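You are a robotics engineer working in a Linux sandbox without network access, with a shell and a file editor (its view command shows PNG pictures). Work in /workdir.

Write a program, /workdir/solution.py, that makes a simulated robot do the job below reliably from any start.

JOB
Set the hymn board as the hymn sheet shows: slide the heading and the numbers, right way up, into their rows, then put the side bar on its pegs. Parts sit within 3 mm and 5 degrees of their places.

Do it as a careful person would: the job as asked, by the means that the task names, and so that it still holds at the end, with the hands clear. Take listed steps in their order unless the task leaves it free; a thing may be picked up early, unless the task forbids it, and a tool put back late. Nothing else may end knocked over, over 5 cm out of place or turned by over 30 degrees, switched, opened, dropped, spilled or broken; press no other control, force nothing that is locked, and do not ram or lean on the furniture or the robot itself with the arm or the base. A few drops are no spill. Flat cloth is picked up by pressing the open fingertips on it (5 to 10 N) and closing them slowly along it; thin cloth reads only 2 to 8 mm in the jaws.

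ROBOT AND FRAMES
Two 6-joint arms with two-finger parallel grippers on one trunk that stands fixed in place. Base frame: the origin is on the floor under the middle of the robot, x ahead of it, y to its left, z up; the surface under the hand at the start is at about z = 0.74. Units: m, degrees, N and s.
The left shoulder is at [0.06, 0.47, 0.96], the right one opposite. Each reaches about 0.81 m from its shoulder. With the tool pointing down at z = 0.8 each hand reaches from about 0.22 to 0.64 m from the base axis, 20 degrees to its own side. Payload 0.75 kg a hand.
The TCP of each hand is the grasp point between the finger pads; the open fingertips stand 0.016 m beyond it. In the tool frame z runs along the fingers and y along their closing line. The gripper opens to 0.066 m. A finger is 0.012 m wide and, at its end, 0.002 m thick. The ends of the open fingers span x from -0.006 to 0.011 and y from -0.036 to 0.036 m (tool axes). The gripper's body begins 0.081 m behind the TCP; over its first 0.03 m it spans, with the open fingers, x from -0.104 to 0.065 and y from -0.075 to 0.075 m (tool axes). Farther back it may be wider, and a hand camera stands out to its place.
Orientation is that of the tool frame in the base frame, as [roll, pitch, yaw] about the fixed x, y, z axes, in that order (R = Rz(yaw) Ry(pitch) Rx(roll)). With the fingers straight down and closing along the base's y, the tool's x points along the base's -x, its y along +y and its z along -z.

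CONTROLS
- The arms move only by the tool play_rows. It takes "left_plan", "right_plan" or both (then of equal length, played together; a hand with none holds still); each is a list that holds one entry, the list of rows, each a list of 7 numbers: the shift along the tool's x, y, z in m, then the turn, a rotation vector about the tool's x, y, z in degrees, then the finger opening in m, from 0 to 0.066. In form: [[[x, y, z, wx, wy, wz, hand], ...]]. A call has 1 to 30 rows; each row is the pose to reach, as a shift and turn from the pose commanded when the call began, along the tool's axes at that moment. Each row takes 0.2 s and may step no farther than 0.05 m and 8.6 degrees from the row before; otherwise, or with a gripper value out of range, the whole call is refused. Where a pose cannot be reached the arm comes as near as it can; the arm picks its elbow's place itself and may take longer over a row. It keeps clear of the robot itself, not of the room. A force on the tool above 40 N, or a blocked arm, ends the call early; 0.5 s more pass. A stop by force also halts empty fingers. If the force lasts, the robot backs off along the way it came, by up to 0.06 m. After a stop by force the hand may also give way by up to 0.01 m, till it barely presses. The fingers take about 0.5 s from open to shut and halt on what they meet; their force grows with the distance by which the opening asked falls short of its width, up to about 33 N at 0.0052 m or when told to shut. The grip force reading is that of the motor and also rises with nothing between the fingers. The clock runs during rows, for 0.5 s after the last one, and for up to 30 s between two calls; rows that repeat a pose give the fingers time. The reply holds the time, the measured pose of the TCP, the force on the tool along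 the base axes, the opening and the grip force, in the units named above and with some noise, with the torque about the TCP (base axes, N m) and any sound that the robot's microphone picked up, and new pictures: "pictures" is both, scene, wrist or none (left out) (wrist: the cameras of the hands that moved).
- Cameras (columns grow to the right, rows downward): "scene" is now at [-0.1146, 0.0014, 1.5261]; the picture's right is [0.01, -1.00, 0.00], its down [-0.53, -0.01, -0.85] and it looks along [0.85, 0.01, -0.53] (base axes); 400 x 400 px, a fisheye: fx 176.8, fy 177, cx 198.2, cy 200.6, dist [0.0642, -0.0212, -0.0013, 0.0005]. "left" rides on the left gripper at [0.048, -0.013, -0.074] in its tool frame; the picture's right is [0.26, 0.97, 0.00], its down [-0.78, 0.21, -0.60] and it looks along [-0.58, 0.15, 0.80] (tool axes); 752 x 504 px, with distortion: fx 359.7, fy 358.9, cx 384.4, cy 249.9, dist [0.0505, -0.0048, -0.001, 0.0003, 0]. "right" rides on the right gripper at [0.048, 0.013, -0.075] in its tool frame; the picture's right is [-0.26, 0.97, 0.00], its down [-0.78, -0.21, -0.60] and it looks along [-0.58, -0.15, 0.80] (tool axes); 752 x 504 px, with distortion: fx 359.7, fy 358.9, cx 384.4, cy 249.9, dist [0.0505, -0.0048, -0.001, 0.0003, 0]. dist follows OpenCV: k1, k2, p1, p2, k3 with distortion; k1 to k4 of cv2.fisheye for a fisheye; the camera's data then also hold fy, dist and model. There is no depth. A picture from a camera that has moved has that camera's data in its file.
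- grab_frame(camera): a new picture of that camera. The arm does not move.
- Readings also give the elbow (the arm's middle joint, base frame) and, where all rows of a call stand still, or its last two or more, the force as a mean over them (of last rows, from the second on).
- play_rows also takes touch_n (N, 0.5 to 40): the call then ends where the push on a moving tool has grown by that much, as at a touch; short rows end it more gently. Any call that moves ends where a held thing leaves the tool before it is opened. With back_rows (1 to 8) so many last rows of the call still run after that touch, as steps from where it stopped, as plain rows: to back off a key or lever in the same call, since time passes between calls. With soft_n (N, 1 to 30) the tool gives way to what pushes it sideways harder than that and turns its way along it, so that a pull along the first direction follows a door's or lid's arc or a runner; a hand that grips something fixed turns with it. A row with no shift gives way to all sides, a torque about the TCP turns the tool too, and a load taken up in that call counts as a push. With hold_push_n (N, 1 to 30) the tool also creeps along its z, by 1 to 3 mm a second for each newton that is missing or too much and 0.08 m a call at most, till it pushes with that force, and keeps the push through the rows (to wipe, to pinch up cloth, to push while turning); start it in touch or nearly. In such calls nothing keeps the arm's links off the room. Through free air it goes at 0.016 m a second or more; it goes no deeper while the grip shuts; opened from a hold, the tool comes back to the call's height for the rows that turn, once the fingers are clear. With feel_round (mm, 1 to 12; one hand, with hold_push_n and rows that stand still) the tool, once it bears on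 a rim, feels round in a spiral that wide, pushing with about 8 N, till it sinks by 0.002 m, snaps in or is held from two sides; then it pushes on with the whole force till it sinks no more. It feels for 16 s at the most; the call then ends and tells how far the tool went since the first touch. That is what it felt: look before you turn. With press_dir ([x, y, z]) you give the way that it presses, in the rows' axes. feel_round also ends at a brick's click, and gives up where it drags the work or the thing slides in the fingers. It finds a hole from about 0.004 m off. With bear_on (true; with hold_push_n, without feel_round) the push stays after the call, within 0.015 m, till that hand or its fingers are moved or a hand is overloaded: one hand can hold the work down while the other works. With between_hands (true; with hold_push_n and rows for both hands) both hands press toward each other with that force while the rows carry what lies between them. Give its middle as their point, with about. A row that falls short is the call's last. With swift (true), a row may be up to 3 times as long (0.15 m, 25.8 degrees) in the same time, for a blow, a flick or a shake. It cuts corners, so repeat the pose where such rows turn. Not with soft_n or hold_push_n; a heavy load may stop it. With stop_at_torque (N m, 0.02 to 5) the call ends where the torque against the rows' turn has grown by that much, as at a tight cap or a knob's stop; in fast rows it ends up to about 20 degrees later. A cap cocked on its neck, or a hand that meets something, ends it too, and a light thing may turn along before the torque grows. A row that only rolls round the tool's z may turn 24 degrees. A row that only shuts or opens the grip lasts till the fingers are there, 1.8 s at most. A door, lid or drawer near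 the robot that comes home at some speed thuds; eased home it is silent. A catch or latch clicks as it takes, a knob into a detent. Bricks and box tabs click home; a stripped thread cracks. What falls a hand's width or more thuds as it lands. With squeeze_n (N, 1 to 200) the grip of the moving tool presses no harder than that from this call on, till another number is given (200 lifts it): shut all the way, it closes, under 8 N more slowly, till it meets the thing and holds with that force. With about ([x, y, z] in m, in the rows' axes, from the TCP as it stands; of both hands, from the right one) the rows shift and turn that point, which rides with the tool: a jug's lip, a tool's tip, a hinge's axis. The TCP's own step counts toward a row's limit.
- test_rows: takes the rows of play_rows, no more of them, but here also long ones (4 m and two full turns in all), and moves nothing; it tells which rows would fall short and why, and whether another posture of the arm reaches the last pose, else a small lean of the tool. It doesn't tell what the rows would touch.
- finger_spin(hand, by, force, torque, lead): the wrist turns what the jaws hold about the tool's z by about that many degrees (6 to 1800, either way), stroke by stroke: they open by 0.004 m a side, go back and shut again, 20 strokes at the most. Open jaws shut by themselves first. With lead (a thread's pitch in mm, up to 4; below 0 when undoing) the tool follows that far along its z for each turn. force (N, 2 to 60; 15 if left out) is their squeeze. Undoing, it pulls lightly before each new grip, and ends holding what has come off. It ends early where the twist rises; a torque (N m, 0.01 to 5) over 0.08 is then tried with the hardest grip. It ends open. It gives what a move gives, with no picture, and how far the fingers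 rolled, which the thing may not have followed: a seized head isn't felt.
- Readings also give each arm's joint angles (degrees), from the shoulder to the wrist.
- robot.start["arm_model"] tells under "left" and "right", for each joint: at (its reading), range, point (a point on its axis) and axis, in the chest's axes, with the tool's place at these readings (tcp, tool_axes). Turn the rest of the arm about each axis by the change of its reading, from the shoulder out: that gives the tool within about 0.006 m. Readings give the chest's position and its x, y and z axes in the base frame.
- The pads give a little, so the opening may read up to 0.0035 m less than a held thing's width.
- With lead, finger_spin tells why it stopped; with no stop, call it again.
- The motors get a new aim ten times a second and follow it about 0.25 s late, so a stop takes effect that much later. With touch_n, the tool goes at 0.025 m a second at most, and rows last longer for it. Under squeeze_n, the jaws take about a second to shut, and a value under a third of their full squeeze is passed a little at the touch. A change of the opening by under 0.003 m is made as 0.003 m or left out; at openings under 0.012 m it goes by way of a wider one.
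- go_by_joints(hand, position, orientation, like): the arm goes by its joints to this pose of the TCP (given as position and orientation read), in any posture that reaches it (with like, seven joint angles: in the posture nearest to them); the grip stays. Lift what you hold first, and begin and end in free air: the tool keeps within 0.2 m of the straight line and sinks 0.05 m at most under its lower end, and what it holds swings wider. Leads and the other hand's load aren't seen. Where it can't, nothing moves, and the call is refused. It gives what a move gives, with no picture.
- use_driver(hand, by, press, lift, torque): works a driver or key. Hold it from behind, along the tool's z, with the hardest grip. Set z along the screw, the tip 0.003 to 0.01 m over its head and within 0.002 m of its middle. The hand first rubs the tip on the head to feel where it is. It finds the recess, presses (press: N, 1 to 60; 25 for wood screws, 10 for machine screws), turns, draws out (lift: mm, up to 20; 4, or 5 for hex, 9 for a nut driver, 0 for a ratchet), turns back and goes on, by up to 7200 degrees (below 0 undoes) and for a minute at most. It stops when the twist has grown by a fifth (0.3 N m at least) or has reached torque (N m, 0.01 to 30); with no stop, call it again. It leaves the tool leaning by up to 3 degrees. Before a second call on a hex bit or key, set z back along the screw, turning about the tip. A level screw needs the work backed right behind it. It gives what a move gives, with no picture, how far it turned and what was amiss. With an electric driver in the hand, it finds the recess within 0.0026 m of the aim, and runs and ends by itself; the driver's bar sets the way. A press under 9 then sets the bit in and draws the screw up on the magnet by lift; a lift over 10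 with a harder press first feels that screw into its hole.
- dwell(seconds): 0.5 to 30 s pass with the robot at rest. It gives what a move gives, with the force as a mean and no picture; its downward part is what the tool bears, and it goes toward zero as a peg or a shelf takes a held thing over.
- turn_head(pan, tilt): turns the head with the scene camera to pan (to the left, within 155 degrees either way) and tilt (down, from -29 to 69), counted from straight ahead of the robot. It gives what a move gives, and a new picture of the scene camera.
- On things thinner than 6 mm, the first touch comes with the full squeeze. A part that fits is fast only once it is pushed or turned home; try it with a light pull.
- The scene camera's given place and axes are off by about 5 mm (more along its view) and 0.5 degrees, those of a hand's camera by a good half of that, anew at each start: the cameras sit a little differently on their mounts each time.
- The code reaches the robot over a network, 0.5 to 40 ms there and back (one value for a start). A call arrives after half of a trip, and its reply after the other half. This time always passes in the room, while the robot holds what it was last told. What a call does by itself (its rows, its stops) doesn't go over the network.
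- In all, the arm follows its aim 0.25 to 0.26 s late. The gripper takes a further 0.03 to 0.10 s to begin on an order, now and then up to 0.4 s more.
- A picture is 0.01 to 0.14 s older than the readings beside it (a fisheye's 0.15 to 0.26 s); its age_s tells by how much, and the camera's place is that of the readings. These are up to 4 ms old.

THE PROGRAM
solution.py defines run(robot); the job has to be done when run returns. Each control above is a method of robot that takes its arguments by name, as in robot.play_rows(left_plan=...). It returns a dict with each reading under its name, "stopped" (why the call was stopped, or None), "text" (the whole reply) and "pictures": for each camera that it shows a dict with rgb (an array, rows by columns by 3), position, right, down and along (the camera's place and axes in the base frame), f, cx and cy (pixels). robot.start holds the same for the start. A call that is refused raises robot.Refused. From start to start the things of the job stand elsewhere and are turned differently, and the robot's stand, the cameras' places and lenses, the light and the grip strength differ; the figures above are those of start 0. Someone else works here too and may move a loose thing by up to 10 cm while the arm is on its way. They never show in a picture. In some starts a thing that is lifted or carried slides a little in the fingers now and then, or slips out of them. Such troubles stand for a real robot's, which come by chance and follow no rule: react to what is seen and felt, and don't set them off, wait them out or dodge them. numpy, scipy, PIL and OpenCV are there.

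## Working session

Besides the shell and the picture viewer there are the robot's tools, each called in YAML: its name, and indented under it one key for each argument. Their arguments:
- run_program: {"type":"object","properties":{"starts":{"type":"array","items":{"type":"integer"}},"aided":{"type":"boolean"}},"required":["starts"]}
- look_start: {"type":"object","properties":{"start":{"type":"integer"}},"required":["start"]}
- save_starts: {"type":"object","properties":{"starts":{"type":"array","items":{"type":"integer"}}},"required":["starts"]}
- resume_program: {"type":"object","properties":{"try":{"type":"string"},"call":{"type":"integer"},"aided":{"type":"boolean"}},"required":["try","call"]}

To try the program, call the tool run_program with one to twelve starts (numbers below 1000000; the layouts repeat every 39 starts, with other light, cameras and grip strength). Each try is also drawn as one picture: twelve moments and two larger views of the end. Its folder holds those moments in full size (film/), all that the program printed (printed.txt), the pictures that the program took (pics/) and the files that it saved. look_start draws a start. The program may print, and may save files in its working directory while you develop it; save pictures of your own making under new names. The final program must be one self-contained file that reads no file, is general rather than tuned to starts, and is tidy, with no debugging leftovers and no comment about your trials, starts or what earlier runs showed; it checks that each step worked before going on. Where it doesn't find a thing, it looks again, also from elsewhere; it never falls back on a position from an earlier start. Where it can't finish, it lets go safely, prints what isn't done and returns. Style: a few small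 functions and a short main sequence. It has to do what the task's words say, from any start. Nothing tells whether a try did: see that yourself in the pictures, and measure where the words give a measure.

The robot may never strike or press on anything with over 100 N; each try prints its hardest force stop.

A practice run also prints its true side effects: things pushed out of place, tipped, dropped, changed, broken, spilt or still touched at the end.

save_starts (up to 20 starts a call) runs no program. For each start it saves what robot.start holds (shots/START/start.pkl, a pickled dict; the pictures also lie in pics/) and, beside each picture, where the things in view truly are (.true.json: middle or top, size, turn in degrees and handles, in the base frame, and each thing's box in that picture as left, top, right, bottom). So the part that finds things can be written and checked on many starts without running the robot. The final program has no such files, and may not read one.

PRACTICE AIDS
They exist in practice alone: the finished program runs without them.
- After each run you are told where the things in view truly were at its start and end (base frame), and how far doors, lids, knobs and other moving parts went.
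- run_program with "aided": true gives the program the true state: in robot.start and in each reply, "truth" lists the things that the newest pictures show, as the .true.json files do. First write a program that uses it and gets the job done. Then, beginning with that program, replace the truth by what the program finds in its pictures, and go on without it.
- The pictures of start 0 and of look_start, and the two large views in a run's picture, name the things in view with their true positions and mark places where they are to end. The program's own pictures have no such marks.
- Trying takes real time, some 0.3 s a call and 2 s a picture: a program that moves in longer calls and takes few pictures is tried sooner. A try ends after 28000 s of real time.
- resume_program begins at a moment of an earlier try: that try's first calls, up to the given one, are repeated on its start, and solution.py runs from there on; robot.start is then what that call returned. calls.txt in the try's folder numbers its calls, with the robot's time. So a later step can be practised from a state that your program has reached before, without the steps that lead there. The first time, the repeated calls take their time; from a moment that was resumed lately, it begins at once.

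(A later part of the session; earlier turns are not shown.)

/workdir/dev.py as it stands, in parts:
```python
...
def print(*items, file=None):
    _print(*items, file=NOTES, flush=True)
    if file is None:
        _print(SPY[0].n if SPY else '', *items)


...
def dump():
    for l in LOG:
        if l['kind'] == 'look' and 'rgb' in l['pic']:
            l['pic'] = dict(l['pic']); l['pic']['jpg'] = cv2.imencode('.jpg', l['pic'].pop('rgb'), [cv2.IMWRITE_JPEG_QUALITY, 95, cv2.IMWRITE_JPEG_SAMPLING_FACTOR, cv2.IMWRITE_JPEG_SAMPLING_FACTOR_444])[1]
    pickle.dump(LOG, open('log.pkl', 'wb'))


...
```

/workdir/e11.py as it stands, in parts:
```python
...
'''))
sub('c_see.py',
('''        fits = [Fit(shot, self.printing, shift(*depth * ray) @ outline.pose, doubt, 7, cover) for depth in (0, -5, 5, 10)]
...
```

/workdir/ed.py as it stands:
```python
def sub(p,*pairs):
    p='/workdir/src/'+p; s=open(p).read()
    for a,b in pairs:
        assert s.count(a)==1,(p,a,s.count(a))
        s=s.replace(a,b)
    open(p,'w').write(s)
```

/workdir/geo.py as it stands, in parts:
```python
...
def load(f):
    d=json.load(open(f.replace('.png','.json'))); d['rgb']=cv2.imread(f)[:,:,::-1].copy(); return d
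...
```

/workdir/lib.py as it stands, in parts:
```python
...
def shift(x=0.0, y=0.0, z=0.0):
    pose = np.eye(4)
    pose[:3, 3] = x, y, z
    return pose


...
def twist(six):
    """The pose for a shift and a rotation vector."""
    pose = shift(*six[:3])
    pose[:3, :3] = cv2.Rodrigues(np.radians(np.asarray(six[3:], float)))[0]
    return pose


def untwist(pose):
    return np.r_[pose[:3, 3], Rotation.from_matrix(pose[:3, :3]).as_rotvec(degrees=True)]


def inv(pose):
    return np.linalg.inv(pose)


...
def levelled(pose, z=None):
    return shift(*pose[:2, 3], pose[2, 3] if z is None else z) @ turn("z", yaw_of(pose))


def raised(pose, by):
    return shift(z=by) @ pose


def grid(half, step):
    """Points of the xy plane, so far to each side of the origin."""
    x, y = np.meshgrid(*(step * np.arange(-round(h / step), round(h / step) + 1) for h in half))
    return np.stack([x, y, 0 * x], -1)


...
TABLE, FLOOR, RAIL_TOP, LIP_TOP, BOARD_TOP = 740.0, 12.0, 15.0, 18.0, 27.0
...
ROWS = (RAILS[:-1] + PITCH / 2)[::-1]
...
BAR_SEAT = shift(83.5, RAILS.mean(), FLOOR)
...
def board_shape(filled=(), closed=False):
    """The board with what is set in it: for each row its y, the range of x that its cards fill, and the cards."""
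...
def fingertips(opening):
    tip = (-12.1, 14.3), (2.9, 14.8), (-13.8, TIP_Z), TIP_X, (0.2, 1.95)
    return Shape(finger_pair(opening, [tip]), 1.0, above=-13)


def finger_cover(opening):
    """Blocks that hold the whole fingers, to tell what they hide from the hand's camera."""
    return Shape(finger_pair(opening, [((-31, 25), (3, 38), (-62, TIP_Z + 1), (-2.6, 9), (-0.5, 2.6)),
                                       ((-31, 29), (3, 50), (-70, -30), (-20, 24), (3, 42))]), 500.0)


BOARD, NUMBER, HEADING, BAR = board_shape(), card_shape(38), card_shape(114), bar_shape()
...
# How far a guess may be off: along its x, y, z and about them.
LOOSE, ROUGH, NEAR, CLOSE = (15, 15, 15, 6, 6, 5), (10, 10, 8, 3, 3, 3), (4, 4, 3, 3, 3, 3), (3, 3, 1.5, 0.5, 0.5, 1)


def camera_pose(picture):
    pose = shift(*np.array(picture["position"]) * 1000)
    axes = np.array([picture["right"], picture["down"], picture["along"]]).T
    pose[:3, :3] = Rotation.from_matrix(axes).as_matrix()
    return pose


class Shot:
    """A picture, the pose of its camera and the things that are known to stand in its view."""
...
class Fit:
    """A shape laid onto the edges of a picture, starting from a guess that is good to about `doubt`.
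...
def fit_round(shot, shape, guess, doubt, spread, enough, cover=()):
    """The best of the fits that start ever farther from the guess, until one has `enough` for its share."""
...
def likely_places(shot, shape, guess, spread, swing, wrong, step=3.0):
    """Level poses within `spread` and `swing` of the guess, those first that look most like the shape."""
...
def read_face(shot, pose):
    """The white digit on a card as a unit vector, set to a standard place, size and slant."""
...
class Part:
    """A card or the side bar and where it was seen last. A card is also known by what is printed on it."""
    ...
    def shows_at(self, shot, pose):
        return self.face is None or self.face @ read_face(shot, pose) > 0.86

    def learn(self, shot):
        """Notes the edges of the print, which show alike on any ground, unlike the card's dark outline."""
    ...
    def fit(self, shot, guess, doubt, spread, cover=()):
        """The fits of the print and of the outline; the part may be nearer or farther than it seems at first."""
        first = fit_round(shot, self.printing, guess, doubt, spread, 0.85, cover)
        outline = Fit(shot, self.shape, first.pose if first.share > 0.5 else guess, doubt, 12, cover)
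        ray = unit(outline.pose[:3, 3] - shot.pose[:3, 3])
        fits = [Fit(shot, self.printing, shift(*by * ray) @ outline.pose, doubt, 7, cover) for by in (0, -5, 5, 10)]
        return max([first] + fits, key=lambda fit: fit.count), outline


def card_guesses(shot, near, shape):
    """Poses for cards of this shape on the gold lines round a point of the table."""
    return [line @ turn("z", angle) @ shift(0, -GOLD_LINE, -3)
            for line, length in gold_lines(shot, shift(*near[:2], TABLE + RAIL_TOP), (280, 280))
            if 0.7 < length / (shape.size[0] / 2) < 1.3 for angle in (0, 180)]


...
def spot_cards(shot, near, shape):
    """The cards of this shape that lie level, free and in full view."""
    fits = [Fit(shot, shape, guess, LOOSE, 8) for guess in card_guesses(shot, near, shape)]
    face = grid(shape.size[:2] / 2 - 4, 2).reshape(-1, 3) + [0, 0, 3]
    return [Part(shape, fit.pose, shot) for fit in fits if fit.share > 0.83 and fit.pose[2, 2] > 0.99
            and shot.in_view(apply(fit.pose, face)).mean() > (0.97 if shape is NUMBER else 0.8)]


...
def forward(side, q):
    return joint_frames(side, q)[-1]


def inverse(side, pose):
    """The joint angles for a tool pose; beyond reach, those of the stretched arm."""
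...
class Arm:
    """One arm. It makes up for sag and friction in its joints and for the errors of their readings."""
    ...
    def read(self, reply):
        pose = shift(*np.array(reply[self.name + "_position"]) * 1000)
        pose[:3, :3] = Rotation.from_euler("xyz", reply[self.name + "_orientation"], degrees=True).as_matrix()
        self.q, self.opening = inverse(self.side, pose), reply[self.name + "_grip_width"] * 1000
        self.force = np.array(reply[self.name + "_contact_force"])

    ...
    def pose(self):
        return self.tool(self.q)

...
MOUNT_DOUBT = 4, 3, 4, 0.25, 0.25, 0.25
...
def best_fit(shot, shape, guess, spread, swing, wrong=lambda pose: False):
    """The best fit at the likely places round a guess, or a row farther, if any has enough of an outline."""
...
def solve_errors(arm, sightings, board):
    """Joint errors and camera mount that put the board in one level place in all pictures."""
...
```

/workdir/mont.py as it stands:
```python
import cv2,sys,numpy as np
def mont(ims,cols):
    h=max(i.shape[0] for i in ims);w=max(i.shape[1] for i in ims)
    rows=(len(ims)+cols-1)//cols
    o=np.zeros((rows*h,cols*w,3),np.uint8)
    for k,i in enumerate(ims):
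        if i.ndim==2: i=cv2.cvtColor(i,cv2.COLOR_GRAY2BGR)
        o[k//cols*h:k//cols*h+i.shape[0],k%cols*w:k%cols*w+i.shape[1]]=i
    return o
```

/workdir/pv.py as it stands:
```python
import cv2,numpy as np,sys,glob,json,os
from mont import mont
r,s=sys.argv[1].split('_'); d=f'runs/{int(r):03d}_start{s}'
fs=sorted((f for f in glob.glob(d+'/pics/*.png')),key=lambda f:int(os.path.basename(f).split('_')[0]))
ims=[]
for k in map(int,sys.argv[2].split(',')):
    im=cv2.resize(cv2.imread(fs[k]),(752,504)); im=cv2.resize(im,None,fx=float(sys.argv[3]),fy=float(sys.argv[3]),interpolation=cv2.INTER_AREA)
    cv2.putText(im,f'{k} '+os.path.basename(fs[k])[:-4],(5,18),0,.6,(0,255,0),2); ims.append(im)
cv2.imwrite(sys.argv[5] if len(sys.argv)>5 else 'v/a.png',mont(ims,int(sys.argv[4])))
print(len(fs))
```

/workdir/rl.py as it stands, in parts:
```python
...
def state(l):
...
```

```bash
cd /workdir && cat > replay.py <<'EOF'
"""offline: rebuild the calibration of a run from its pictures"""
import glob, json, os, cv2, numpy as np, pickle
import lib
from lib import *
np.set_printoptions(suppress=True, linewidth=200, precision=2)
lib.note = lib.remember = lib.trace = lambda *a: None
def flat(p): return np.r_[p[:3, 3], Rotation.from_matrix(p[:3, :3]).as_euler('xyz', degrees=True)].round(1)
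def pic(f):
    d = json.load(open(f[:-4] + '.json')); d['rgb'] = cv2.imread(f)[..., ::-1].copy(); return d
class Run:
    def __init__(s, name):
        r, st = name.split('_'); s.dir = f'runs/{int(r):03d}_start{st}'
        s.files = sorted(glob.glob(s.dir + '/pics/*.png'), key=lambda f: int(os.path.basename(f).split('_')[0]))
    def arm(s, hand):
        a = Arm.__new__(Arm); a.name, a.side = hand, 1 if hand == 'left' else -1
        a.error, a.drift, a.asked, a.fence, a.opening, a.base = np.zeros(6), np.zeros(6), 66., np.inf, 66., np.eye(4)
        S = pickle.load(open('shots/0/start.pkl', 'rb')); a.read(S)
        a.stated_mount = a.mount = inv(forward(a.side, a.q)) @ camera_pose(S['pictures'][hand])
        return a
    def shot(s, a, k, opening=66):
        p = pic(s.files[k]); a.q = inverse(a.side, camera_pose(p) @ inv(a.stated_mount)); a.opening = opening
        return Shot(p, a.pose @ a.mount, [(finger_cover(opening), a.pose)])
    def calibrate(s, a, ks, board):
        sightings, seen = [], 0
        for k in ks:
            shot = s.shot(a, k)
            tips = Fit(Shot(shot.lens, a.stated_mount), fingertips(66), np.eye(4), MOUNT_DOUBT, 25)
            if tips.share > seen: seen, a.mount = tips.share, inv(tips.pose) @ a.stated_mount
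            shot.pose = a.pose @ a.mount
            fit = best_fit(shot, BOARD, board, 30 if sightings else 90, 9)
            print(k, tips.share, fit and fit.share)
            if fit and fit.share > .55:
                spread = np.linalg.inv(fit.weight + 1e-6 * np.eye(6)) + np.diag([0.3, 0.3, 0.3, 0.08, 0.08, 0.08]) ** 2
                sightings.append((a.q, inv(shot.pose) @ fit.pose, np.linalg.cholesky(np.linalg.inv(spread)).T))
                a.error, mount, board = solve_errors(a, sightings, levelled(fit.pose, TABLE))
        a.mount = mount
        return board
EOF
ls shots | head -50 | tr '\n' ' '
cat > t50.py <<'EOF'
from replay import *
R=Run('40_321131'); a=R.arm('left')
print([(k,os.path.basename(f)[:-4]) for k,f in enumerate(R.files)][:50])
p=pic(R.files[4]); g=likely_places(Shot(p,camera_pose(p)),BOARD,shift(480,0,TABLE),680,180,lambda pose: not 240<pose[0,3]<740)[0]
b=R.calibrate(a,range(5,11),g); print(flat(b),a.error)
pickle.dump((a,b),open('/tmp/a.pkl','wb'))
EOF
python3 t50.py
```

```text
0 1 10 11 12 13 14 15 16 17 18 19 2 20 21 22 23 24 25 26 27 28 29 3 30 31 32 33 34 35 36 37 38 39 4 5 6 7 8 9 [(0, '000_scene'), (1, '000_left'), (2, '000_right'), (3, '007_scene'), (4, '009_scene'), (5, '012_left'), (6, '014_left'), (7, '017_left'), (8, '020_left'), (9, '023_left'), (10, '029_left'), (11, '036_right'), (12, '040_right'), (13, '044_right'), (14, '048_right'), (15, '051_right'), (16, '054_right'), (17, '060_left'), (18, '064_right'), (19, '068_left'), (20, '072_right'), (21, '074_right'), (22, '079_left'), (23, '087_left'), (24, '091_left'), (25, '094_left'), (26, '099_left'), (27, '101_left'), (28, '109_left'), (29, '113_left'), (30, '119_left'), (31, '123_left'), (32, '127_left'), (33, '132_left'), (34, '134_left'), (35, '143_left'), (36, '145_left'),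 (37, '150_left'), (38, '154_left'), (39, '159_left'), (40, '163_left'), (41, '167_left'), (42, '174_left'), (43, '178_left'), (44, '183_left'), (45, '194_left'), (46, '196_left'), (47, '200_left'), (48, '205_left'), (49, '207_left')]
5 0.9666666666666667 0.8525345622119815
6 0.9333333333333333 0.7274725274725274
7 0.9 0.7165109034267912
8 0.9933333333333333 0.7317518248175182
9 0.9866666666666667 0.8685897435897436
10 0.9933333333333333 0.7653958944281525
[531.3  94.6 740.    0.    0.   94.6] [-0.    0.5  -0.77  0.79 -0.28 -3.07]
```

```bash
cd /workdir && cat > t51.py <<'EOF'
from replay import *
import time
R=Run('40_321131'); a,b=pickle.load(open('/tmp/a.pkl','rb'))
s=R.shot(a,17); cards=spot_cards(s,b[:3,3]+[0,240,0],NUMBER)
s=R.shot(a,19); cards+=spot_cards(s,b[:3,3]+[0,240,0],NUMBER)
for c in cards: print(flat(c.pose))
s=R.shot(a,43)
best=None
for c in cards:
    f,o=c.fit(s,c.pose,NEAR,10)
    d=np.linalg.norm((c.pose-a.pose)[:2,3])
    print(flat(c.pose),f.share,o.share,d)
    if d<20 and best is None: best=c; c.pose=o.pose; c.learn(s)
c=best
pickle.dump(c,open('/tmp/c.pkl','wb'))
for k in range(46,len(R.files),3):
    s=R.shot(a,k)
    fits=[c.fit(s,g,LOOSE,0)[0] for g in card_guesses(s,c.pose[:3,3],NUMBER)]
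    tw=[f for f in fits if f.share>.65 and c.shows_at(s,f.pose)]
    f=min(tw,key=lambda f:np.linalg.norm(f.pose[:2,3]-c.pose[:2,3]))
    c.pose=f.pose
    s=R.shot(a,k+1)
    g,o=c.fit(s,c.pose,NEAR,10)
    t=time.time()
    w=max((fit_round(s,c.printing,c.pose@twist([0,0,0,rx,ry,0]),(10,10,10,10,10,6),5,.85) for rx in (-20,0,20) for ry in (-20,0,20)),key=lambda f:f.count)
    print(k,flat(f.pose),round(f.share,2),'|',flat(g.pose),round(g.share,2),round(c.face@read_face(s,g.pose),2),'|',flat(w.pose),round(w.share,2),round(c.face@read_face(s,w.pose),2),round(time.time()-t,1))
EOF
python3 t51.py
```

```text
[391.2 293.5 752.9   0.6  -0.7 -88.9]
[473.7 294.3 753.1   0.6  -0.8 -86.8]
[556.1 295.1 753.2  -0.6  -0.2 -90.7]
[639.  295.5 751.8  -0.2  -1.1 -90.6]
[390.4 361.7 752.3   0.5  -0.3 -91.6]
[473.1 362.6 753.2   1.    0.  -89.6]
[555.4 363.3 753.1  -1.4  -0.3 -90. ]
[388.8 293.2 750.7   0.1  -0.3 -89.1]
[472.5 294.3 751.9   0.3  -0.5 -86.7]
[555.3 295.3 752.6   0.4  -0.5 -90.4]
[637.7 296.1 752.7  -0.3  -0.5 -90.7]
[388.8 361.9 751.2   0.4  -0.1 -91.6]
[472.1 362.8 752.2   0.6  -0.1 -89.6]
[554.7 363.6 752.7   1.1  -0.1 -90. ]
[637.  364.3 752.7  -1.1  -0.2 -88.4]
[391.2 293.5 752.9   0.6  -0.7 -88.9] 0.8270676691729323 0.7722772277227723 67.89185530617003
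[473.7 294.3 753.1   0.6  -0.8 -86.8] 0.28205128205128205 0.4166666666666667 101.9207156641741
[556.1 295.1 753.2  -0.6  -0.2 -90.7] 0.09523809523809523 0.15625 172.45524055263175
[639.  295.5 751.8  -0.2  -1.1 -90.6] 0.0 0.0 250.99742744072947
[390.4 361.7 752.3   0.5  -0.3 -91.6] 0.9018181818181819 0.975609756097561 6.409279104118392
[473.1 362.6 753.2   1.    0.  -89.6] 0.9628252788104089 0.9642857142857143 76.37354308161214
[555.4 363.3 753.1  -1.4  -0.3 -90. ] 0.06756756756756757 0.07058823529411765 158.62825143930547
[388.8 293.2 750.7   0.1  -0.3 -89.1] 0.8285714285714286 0.7821782178217822 68.43384937082877
[472.5 294.3 751.9   0.3  -0.5 -86.7] 0.28225806451612906 0.4772727272727273 100.98122842328283
[555.3 295.3 752.6   0.4  -0.5 -90.4] 0.1 0.171875 171.6747711467085
[637.7 296.1 752.7  -0.3  -0.5 -90.7] 0.0 0.0 249.53891865977886
[388.8 361.9 751.2   0.4  -0.1 -91.6] 0.9197080291970803 0.9695121951219512 7.990823159054622
[472.1 362.8 752.2   0.6  -0.1 -89.6] 0.9304029304029304 0.9583333333333334 75.37355484181734
[554.7 363.6 752.7   1.1  -0.1 -90. ] 0.12087912087912088 0.07462686567164178 157.98121444113045
[637.  364.3 752.7  -1.1  -0.2 -88.4] 0.0 0.0 240.23534590387152
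46 [ 424.5  320.1  750.9   -4.7   13.3 -114.6] 0.97 | [ 424.2  321.9  749.9   -4.7   12.4 -116.1] 0.42 0.99 | [ 423.5  319.7  751.3    0.3  -22.4 -113.2] 0.97 1.0 0.9
49 [ 425.2  319.9  750.2    2.1    9.7 -112.3] 0.95 | [ 424.3  320.7  752.6    2.4    8.  -108.7] 0.46 0.99 | [ 423.9  319.7  751.5    0.5  -22.5 -113.1] 0.99 1.0 1.2
52 [ 424.8  319.9  749.6    3.     4.5 -112.3] 0.96 | [ 424.5  321.5  750.5    2.6   -0.9 -115.2] 0.52 0.99 | [ 423.6  319.7  751.2    0.6  -22.5 -113.3] 0.98 1.0 0.9
55 [ 425.1  320.1  750.7    1.3    9.3 -112.5] 0.97 | [ 424.7  321.3  750.8    1.9    7.9 -113. ] 0.47 0.99 | [ 423.9  319.5  751.3    0.6  -22.4 -113.2] 0.99 1.0 0.9
58 [ 425.1  319.5  750.1    2.9    5.5 -112.3] 0.96 | [ 424.8  321.   750.1    3.4    3.8 -110.1] 0.47 0.99 | [ 424.   319.7  751.1    0.6  -22.4 -113.2] 0.98 1.0 0.9
61 [ 424.9  319.8  750.5    1.5   10.3 -112.4] 0.97 | [ 424.8  322.2  750.5    1.5    8.9 -115.7] 0.46 0.99 | [ 423.7  319.6  751.2    0.5  -22.6 -113.2] 0.99 1.0 1.0
64 [ 425.2  319.4  749.9    2.4    5.1 -112.2] 0.97 | [ 425.3  320.1  749.6    4.1    2.2 -106.6] 0.48 0.99 | [ 424.1  319.7  751.7    0.4  -22.5 -113.1] 0.99 1.0 0.8
67 [ 424.8  320.3  750.9    0.9   10.4 -112.7] 0.96 | [ 424.7  321.6  751.2    1.6    9.2 -113.7] 0.46 0.99 | [ 423.9  319.7  751.3    0.5  -22.5 -113.2] 0.99 1.0 0.9
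70 [ 424.8  319.9  750.8    1.2    8.8 -112.5] 0.96 | [ 424.1  319.8  749.8    1.9    7.9 -109.3] 0.46 0.99 | [ 423.8  319.7  751.3    0.6  -22.5 -113.2] 0.99 1.0 0.9
73 [ 425.1  319.6  750.8    2.     9.  -112.4] 0.98 | [ 424.7  321.9  750.8    2.1    7.4 -115.8] 0.49 0.99 | [ 423.7  319.7  751.2    0.6  -22.5 -113.2] 0.99 1.0 0.9
76 [ 425.   320.   750.     0.5    9.2 -112.7] 0.95 | [ 425.3  321.1  749.7    0.9    6.6 -106.7] 0.43 0.99 | [ 424.2  319.6  751.6    0.3  -22.4 -113.1] 0.99 1.0 1.0
79 [ 425.1  319.9  750.9    2.     9.7 -112.4] 0.97 | [ 424.4  321.3  750.7    2.7    8.4 -113.2] 0.46 0.99 | [ 423.6  319.4  751.1    0.4  -22.5 -113.2] 0.98 1.0 0.9
82 [ 425.3  319.7  750.9    1.8    9.4 -112.3] 0.95 | [ 424.5  320.8  751.1    3.2    8.  -109.2] 0.44 0.99 | [ 423.8  319.5  751.2    0.6  -22.4 -113.2] 0.99 1.0 1.0
85 [ 425.1  320.   750.8    0.7    9.5 -112.7] 0.98 | [ 425.   321.7  751.6    1.3    7.6 -116.2] 0.47 0.99 | [ 423.9  319.4  751.3    0.5  -22.6 -113.2] 0.99 1.0 1.0
88 [ 425.1  320.1  750.5    2.3    9.6 -112.4] 0.98 | [ 425.9  321.   747.     2.3    6.4 -104.3] 0.46 0.99 | [ 424.1  319.8  750.9    0.7  -22.4 -113.2] 0.99 1.0 1.4
91 [ 425.   320.   750.9    1.    10.5 -112.7] 0.95 | [ 424.5  321.4  751.     1.8    9.2 -113.1] 0.46 0.99 | [ 423.7  319.6  751.3    0.4  -22.5 -113.2] 0.99 1.0 0.9
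94 [ 424.9  319.7  751.1    2.    10.  -112.5] 0.98 | [ 424.7  321.8  750.8    2.     7.  -117.1] 0.48 0.99 | [ 423.8  319.7  751.2    0.7  -22.5 -113.3] 0.99 1.0 0.8
97 [ 425.2  319.8  750.2    1.1    8.8 -112.5] 0.96 | [ 424.6  321.1  751.     2.9    7.4 -110.1] 0.46 0.99 | [ 423.8  319.8  751.4    0.4  -22.5 -113.2] 0.99 1.0 0.9
100 [ 424.9  319.8  750.5    1.1    8.9 -112.6] 0.96 | [ 424.9  322.   750.9    1.3    7.7 -115.8] 0.47 0.99 | [ 423.9  319.8  751.4    0.6  -22.5 -113.3] 0.98 1.0 0.9
103 [ 425.   319.8  750.7    1.5   10.  -112.5] 0.97 | [ 424.9  320.   749.8    2.4    7.8 -106.2] 0.43 0.99 | [ 424.1  319.9  751.4    0.5  -22.5 -113.1] 0.99 1.0 1.0
106 [ 425.1  319.8  750.8    2.1    9.5 -112.4] 0.97 | [ 424.6  321.2  750.9    2.4    8.1 -113.3] 0.46 0.99 | [ 423.8  319.5  751.3    0.4  -22.4 -113.2] 0.98 1.0 0.9
109 [ 425.   319.7  750.3    1.3    8.6 -112.5] 0.96 | [ 424.5  320.8  751.3    2.3    6.9 -109.5] 0.47 0.99 | [ 423.9  319.7  751.3    0.5  -22.5 -113.2] 0.98 1.0 0.9
112 [ 425.2  320.   750.2    0.9    9.2 -112.6] 0.96 | [ 424.5  321.8  750.5    1.1    7.1 -116.7] 0.49 0.99 | [ 423.6  319.6  751.4    0.6  -22.6 -113.2] 0.99 1.0 0.9
115 [ 425.1  320.   750.6    1.5    8.9 -112.5] 0.97 | [ 424.7  322.   750.2    1.6    7.5 -115.5] 0.48 0.99 | [ 423.6  319.6  751.1    0.7  -22.5 -113.4] 0.99 1.0 0.9
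118 [ 425.1  319.9  751.     1.6   10.  -112.6] 0.97 | [ 424.8  322.   750.6    1.7    8.1 -116.6] 0.48 0.99 | [ 423.9  319.8  751.1    0.6  -22.4 -113.2] 0.98 1.0 0.9
```

```bash
cd /workdir && cat > t52.py <<'EOF'
from replay import *
import sys
for name in sys.argv[1:]:
    R=Run(name)
    names=[os.path.basename(f)[:-4] for f in R.files]
    hand=names[-1].split('_')[1]
    print(name,names[-12:])
EOF
python3 t52.py 40_916741; python3 pv.py 040_916741 -8,-7,-6,-5,-4,-3,-2,-1 0.6 3 v/a.png; cat runs/040_start916741/printed.txt
```

```text
40_916741 ['546_left', '549_left', '551_left', '554_left', '559_left', '562_left', '564_left', '568_left', '576_left', '581_left', '589_left', '593_left']
138
trying again: a part is not where it was
```

View /workdir/v/a.png

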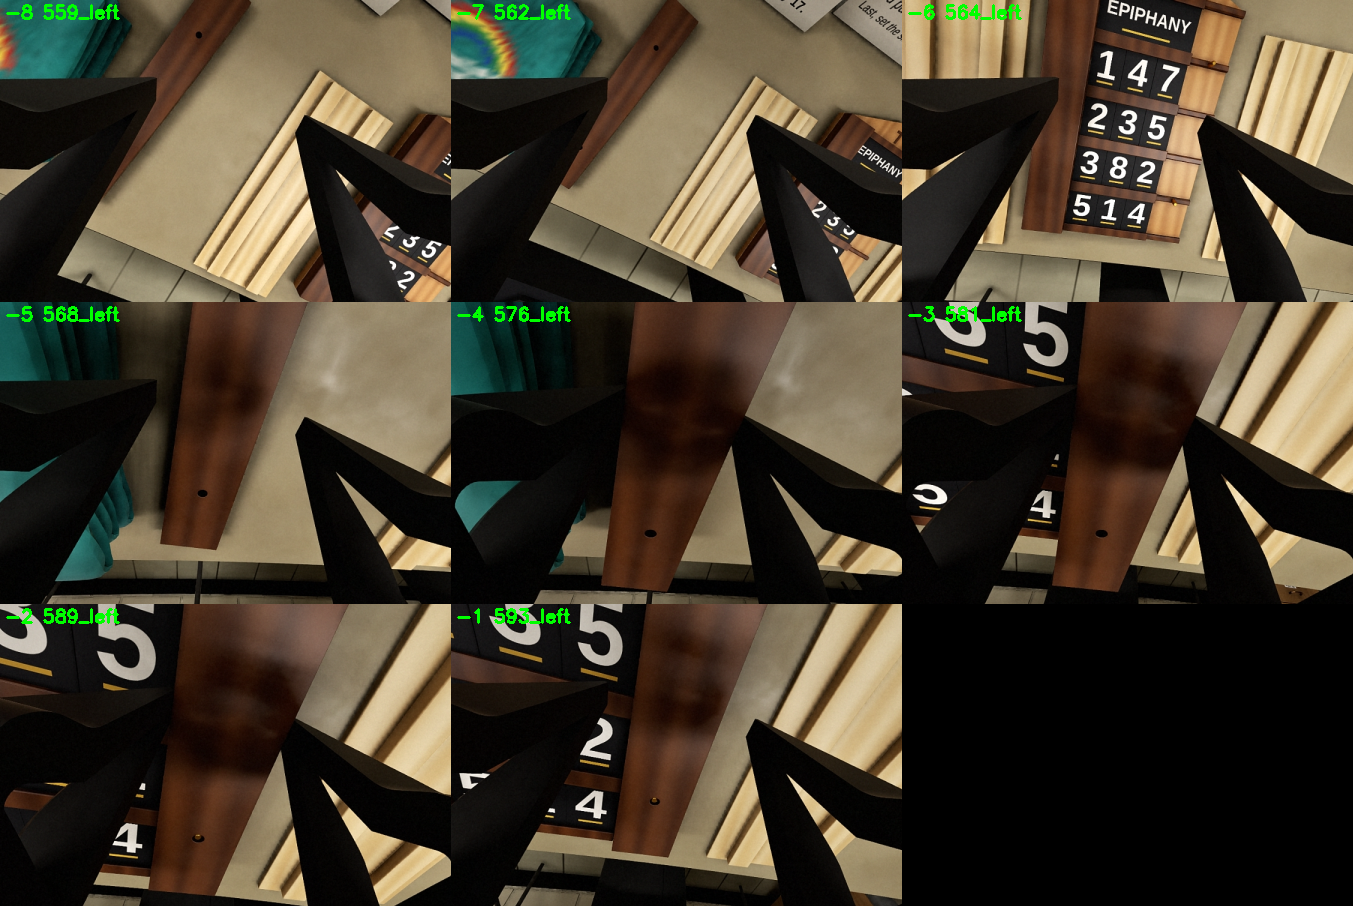

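```bash
cd /workdir && cat > t52.py <<'EOF'
from replay import *
R=Run('40_916741'); a=R.arm('left')
print([(k,os.path.basename(f)[:-4]) for k,f in enumerate(R.files)][:14])
p=pic(R.files[4]); g=likely_places(Shot(p,camera_pose(p)),BOARD,shift(480,0,TABLE),680,180,lambda pose: not 240<pose[0,3]<740)[0]
b=R.calibrate(a,range(5,11),g); print(flat(b),a.error)
model=board_shape([(y,(-59,55,[])) for y in ROWS])
s=R.shot(a,-6); f=best_fit(s,model,b,110,15); b=f.pose; print(flat(b),f.share)
for k,o in ((-2,47),(-1,66)):
    s=R.shot(a,k,o); bar=b@BAR_SEAT
    f=fit_round(s,model,b,CLOSE,10,.65,[(BAR,bar)]); b=f.pose; print('board',flat(b),f.share,f.count)
    for dz in (0,2,4):
        P=Part(BAR,raised(b@BAR_SEAT,dz)); g,o=P.fit(s,P.pose,NEAR,10,[(model,raised(b,-2))]); print(k,untwist(inv(b@BAR_SEAT)@g.pose),g.share,g.count)
EOF
python3 t52.py; grep -h "SET bar" runs/03[4-8]*/notes.txt | head -60; ls runs/040_start916741 runs/040_start916741/film
```

```text
[(0, '000_scene'), (1, '000_left'), (2, '000_right'), (3, '007_scene'), (4, '009_scene'), (5, '012_left'), (6, '015_left'), (7, '018_left'), (8, '021_left'), (9, '024_left'), (10, '030_left'), (11, '039_right'), (12, '043_right'), (13, '046_right')]
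5 0.9533333333333334 0.6836027713625866
6 1.0 0.7028824833702882
7 0.9866666666666667 0.7881040892193308
8 0.98 0.7729007633587787
9 0.9933333333333333 0.7298850574712644
10 0.9866666666666667 0.6786885245901639
[473.5 123.7 740.    0.    0.  -88.3] [-0.    0.51 -0.79 -2.77 -2.33 -1.31]
[475.  125.6 740.8  -0.   -0.7 -88.7] 0.6485587583148559
board [474.3 125.7 740.7   0.1  -0.7 -88.3] 0.7692307692307693 50
-2 [-1.68 -1.16  0.26  0.49  0.87 -0.06] 0.9849246231155779 196
-2 [-1.68 -1.18  0.24  0.48  0.85 -0.06] 0.9849246231155779 196
-2 [-1.68 -1.15  0.26  0.49  0.87 -0.06] 0.9849246231155779 196
board [472.9 124.6 741.8  -0.1  -0.6 -88.3] 0.6953125 89
-1 [-2.46 -0.09 -0.88  0.79  0.7  -0.07] 0.9774774774774775 217
-1 [-2.42 -0.21 -0.93  0.78  0.52 -0.07] 0.9508928571428571 213
-1 [-2.46 -0.04 -0.88  0.77  0.7  -0.07] 0.9864864864864865 219
567/131 SET bar [ 83. -20.5 7.7 -0.2 1.6 0. ]
970/194 SET bar [ 83.3 -20.1 9.8 0. -0.5 0. ]
986/166 SET bar [ 83.2 -21.5 9.1 0.2 0.3 -0. ]
637/146 SET bar [ 83.3 -20.8 10.2 -0.3 1.3 0.1]
698/156 SET bar [ 81.7 -21.3 9. -0.4 -0.8 0.1]
573/138 SET bar [ 83.2 -19.9 6.6 -0.1 1.2 0.1]
681/169 SET bar [ 82.4 -24. 12.2 0.1 1.2 -0. ]
707/176 SET bar [ 82.7 -21.2 9.5 0.1 -0. -0. ]
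852/186 SET bar [ 83. -21.1 11. -0.4 -0.6 -0. ]
918/204 SET bar [ 84.3 -20.7 9.4 0.2 0.8 -0. ]
909/190 SET bar [ 82.2 -21.1 10.4 -0.4 -0.5 -0.1]
963/199 SET bar [ 82.7 -21.5 10.3 0.9 1.2 0.1]
728/174 SET bar [ 83. -20.1 9.8 -0.8 -1. -0.1]
784/177 SET bar [ 81.6 -20.9 9.4 0.1 0.7 -0. ]
789/186 SET bar [ 83.5 -21. 8.9 0.1 0.6 -0. ]
515/123 SET bar [ 82.5 -20.1 10.6 0.5 0.7 0. ]
726/159 SET bar [ 82.9 -21.5 11. -0.3 -0.4 -0. ]
860/202 SET bar [ 82.7 -21.3 10. 0.2 0.1 0. ]
634/150 SET bar [ 82.4 -20.3 12.4 0.2 0.2 -0.1]
1086/228 SET bar [ 82.9 -20.8 9.1 0.2 0.5 0. ]
674/155 SET bar [ 82.2 -20.7 9.3 0. 0.4 0. ]
589/141 SET bar [ 81.3 -21.2 12. 0.3 0.2 -0. ]
696/160 SET bar [ 85.5 -20.3 12.5 0.2 0.2 -0.1]
652/156 SET bar [ 82.7 -20.6 10.8 0.5 0.7 0. ]
747/176 SET bar [ 83.2 -21.4 12.6 0.2 0.1 -0.3]
648/146 SET bar [ 83.4 -20.2 12.6 -0.1 0.2 -0.2]
592/136 SET bar [ 83.2 -19.7 12.9 0.1 -0.3 0.2]
744/166 SET bar [ 83.7 -20.7 12.4 0. 0.2 -0.3]
490/123 SET bar [ 83.4 -21.3 11.3 0.2 0.4 -0.1]
708/161 SET bar [ 83.7 -23.1 13. 0.2 0.2 -0.1]
580/135 SET bar [ 83.4 -20.3 12.4 -0. -0.3 0.1]
696/157 SET bar [ 83.2 -20.6 13.1 0.3 0.1 -0.2]
605/139 SET bar [ 83.1 -21. 12.7 0.2 0.6 -0.2]
883/191 SET bar [ 82.6 -20.1 12.9 0.1 -2.1 -0. ]
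554/130 SET bar [ 82.8 -22.2 12.4 0.1 -0.4 0. ]
823/173 SET bar [ 83.8 -21.8 13.3 0.5 -0.3 -0.5]
830/178 SET bar [ 82.7 -21.2 12.1 0.3 0.5 -0.2]
959/197 SET bar [ 83.7 -20.7 14.3 0.6 -0.5 -0.2]
749/164 SET bar [ 82.6 -21.5 12.8 0.2 -0. -0.2]
568/129 SET bar [ 83.5 -21.7 12. 0. 0.1 -0.1]
691/150 SET bar [ 83.9 -20.7 13.2 0.3 -0.2 -0.2]
763/166 SET bar [ 82.7 -21.1 11.2 -0.1 0.5 -0.1]
614/142 SET bar [ 83.1 -22.3 11.3 0.3 0. -0.3]
876/185 SET bar [ 82. -21.1 12.7 0.3 -0.2 -0.2]
runs/040_start916741:
calls.txt
film
film.png
pics
printed.txt
solution.py

runs/040_start916741/film:
00_0s.png
01_32s.png
02_85s.png
03_134s.png
04_194s.png
05_273s.png
06_424s.png
07_586s.png
08_728s.png
09_855s.png
10_979s.png
11_1111s.png
```

```bash
cd /workdir && cp -r src src_v8 && cat ed.py && ls -t t4*.py t3*.py | head -3 && cat t43.py | head -40; cat rl.py | head -40; ls runs | sed 's/_.*//' | uniq -c | tail -12
```

```text
def sub(p,*pairs):
    p='/workdir/src/'+p; s=open(p).read()
    for a,b in pairs:
        assert s.count(a)==1,(p,a,s.count(a))
        s=s.replace(a,b)
    open(p,'w').write(s)
t43.py
t42.py
t41.py
import glob,re,numpy as np
np.set_printoptions(suppress=True,precision=2,linewidth=200)
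def pose(l): return np.array(re.findall(r'\[([^\]]*)\]',l)[0].split(),float)
ok=[]
for d in sorted(glob.glob('runs/03[2-9]*')):
    ls=open(d+'/notes.txt').read().split('\n')
    for i,l in enumerate(ls):
        if ' push ' in l:
            prev=[x for x in ls[:i] if ' part ' in x and '[' in x][-1]
            nx=[]
            for x in ls[i+1:]:
                if ' push ' in x or ' carry ' in x or ' SET ' in x: break
                nx.append(x)
            parts=[x for x in nx if ' part ' in x and '[' in x]
            if not parts: continue
            a,b,c=pose(prev),pose(parts[0]),pose(parts[-1])
            if abs(b[0]-81)<10 and ' 23 ' in l:
                if b[0]-c[0]<20: print(d[5:],l.split()[0],a,b,c[0],[x[14:50] for x in nx if 'trying' in x])
                else: ok.append(np.r_[a[1:5],b[1:5]])
ok=np.array(ok); print(len(ok)); print(np.percentile(ok,[0,1,5,50,95,99,100],axis=0))
import pickle,glob,cv2,numpy as np
def rundir(r):
    r=str(r).split('_'); return glob.glob(f'/workdir/runs/{int(r[0]):03d}_start'+(r[1] if len(r)>1 else '*'))[0]
def load(r):
    L=pickle.load(open(rundir(r)+'/log.pkl','rb'))
    return L,[l for l in L if l['kind']=='look']
def pic(l):
    if 'rgb' not in l['pic']: l['pic']['rgb']=cv2.imdecode(l['pic']['jpg'],cv2.IMREAD_COLOR)
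    return l['pic']
def shot(l):
    from lib import Shot,finger_cover,camera_pose
    if l['h']=='scene': return Shot(pic(l),camera_pose(l['pic']))
    return Shot(pic(l),l['pose'],[(finger_cover(l['opening']),l['tool'])])
def state(l):
    import lib
    p=l['part']; part=None
    if p:
        shape={38:lib.NUMBER,114:lib.HEADING,49:lib.BAR}[round(p['width'])]
        part=lib.Part.__new__(lib.Part); part.shape=part.printing=shape; part.pose=p['pose']; part.face=p['face']; part.learnt=2
        if shape is not lib.BAR: part.printing=lib.Shape([(lib.BLACK,shape.corners[0])],np.inf,p['marks'])
    return part,l['board'],lib.board_shape(l['filled'].items())
      1 029
      1 030
      4 031
      6 032
      6 033
     12 034
      1 035
     12 036
     12 037
     10 038
     12 039
     12 040
```

```bash
cd /workdir && cat > e12.py <<'EOF'
from ed import sub
sub('c_see.py',
('''LOOSE, ROUGH, NEAR, CLOSE = (15, 15, 15, 6, 6, 5), (10, 10, 8, 3, 3, 3), (4, 4, 3, 3, 3, 3), (3, 3, 1.5, 0.5, 0.5, 1)
''','''FALLEN, LOOSE, ROUGH = (10, 10, 10, 12, 12, 6), (15, 15, 15, 6, 6, 5), (10, 10, 8, 3, 3, 3)
NEAR, CLOSE = (4, 4, 3, 3, 3, 3), (3, 3, 1.5, 0.5, 0.5, 1)
'''),
('''        return max([first] + fits, key=lambda fit: fit.count), outline
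''','''        return max([first] + fits, key=lambda fit: fit.count), outline

    def fit_leaning(self, shot, cover):
        """The best fit of the print at any lean: from afar, a lean one way looks much like one the other way."""
        guesses = [levelled(self.pose) @ twist([0, 0, 0, *lean]) for lean in grid((25, 25), 25).reshape(-1, 3)]
        fits = [fit_round(shot, self.printing, guess, FALLEN, 5, 0.85, cover) for guess in guesses]
        return max(fits, key=lambda fit: fit.count)
'''))
EOF
python3 e12.py; cat src/[a-z]_*.py > lib.py
cat > t53.py <<'EOF'
import glob,re,sys,rl
from replay import *
dirs=sorted(glob.glob('runs/03[6-8]*'))[int(sys.argv[1])::2]
tot=0
for d in dirs:
    if not os.path.exists(d+'/log.pkl'): continue
    L=pickle.load(open(d+'/log.pkl','rb')); looks=[]; asked={}
    for l in L:
        if l['kind']=='call' and l['name']=='play_rows':
            for h in ('left','right'):
                if h+'_plan' in l['args']: asked[h]=l['args'][h+'_plan'][0][-1][6]
        if l['kind']=='look': l['asked']=asked.get(l['h'],1); looks.append(l)
    for line in open(d+'/notes.txt'):
        m=re.match(r'\d+/(\d+)\s+part (\S+) (\S+)',line)
        if not m: continue
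        l=looks[int(m[1])]
        if not l['asked'] or 'part' not in l or l['part']['width']==49: continue
        tot+=1
        if float(m[3])>=.8: continue
        part,b,model=rl.state(l); s=rl.shot(l); cover=[(model,raised(b,-2))]
        f,o=part.fit(s,part.pose,NEAR,10,cover); g=part.fit_leaning(s,cover)
        print(d[5:],m[1],m[3],'%.2f %d'%(f.share,f.count),flat(inv(b)@f.pose),'| %.2f %d'%(g.share,g.count),flat(inv(b)@g.pose),part.shows_at(s,g.pose),'<<<' if g.share>.8 and g.count>1.15*f.count else '',flush=True)
print(tot)
EOF
export OMP_NUM_THREADS=1 OPENBLAS_NUM_THREADS=1; (timeout 560 python3 t53.py 0 > o1.txt 2>&1 & timeout 560 python3 t53.py 1 > o2.txt 2>&1; wait); wc -l o1.txt o2.txt; tail -n 1 o1.txt o2.txt; grep -h '<<<' o1.txt o2.txt
```

```text
  20 o1.txt
  11 o2.txt
  31 total
==> o1.txt <==
ValueError: not enough values to unpack (expected 3, got 2)

==> o2.txt <==
ValueError: not enough values to unpack (expected 3, got 2)
```

```bash
cd /workdir && sed -i "s/lib.board_shape(l\['filled'\].items())/lib.board_shape([(r,(*v[:2],[])) for r,v in l['filled'].items()])/" rl.py
export OMP_NUM_THREADS=1 OPENBLAS_NUM_THREADS=1; (timeout 560 python3 t53.py 0 > o1.txt 2>&1 & timeout 560 python3 t53.py 1 > o2.txt 2>&1; wait); wc -l o1.txt o2.txt; tail -n 1 o1.txt o2.txt; grep -h '<<<' o1.txt o2.txt | tr -s ' '
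```

```text
  55 o1.txt
  21 o2.txt
  76 total
==> o1.txt <==
1092

==> o2.txt <==
1206
038_start122 74 0.73 0.71 197 [ 209.9 -124.1 9.9 -1. -6.8 175.6] | 0.99 274 [ 209.1 -124.2 10.9 -0.7 -17.2 178.5] True <<<
```

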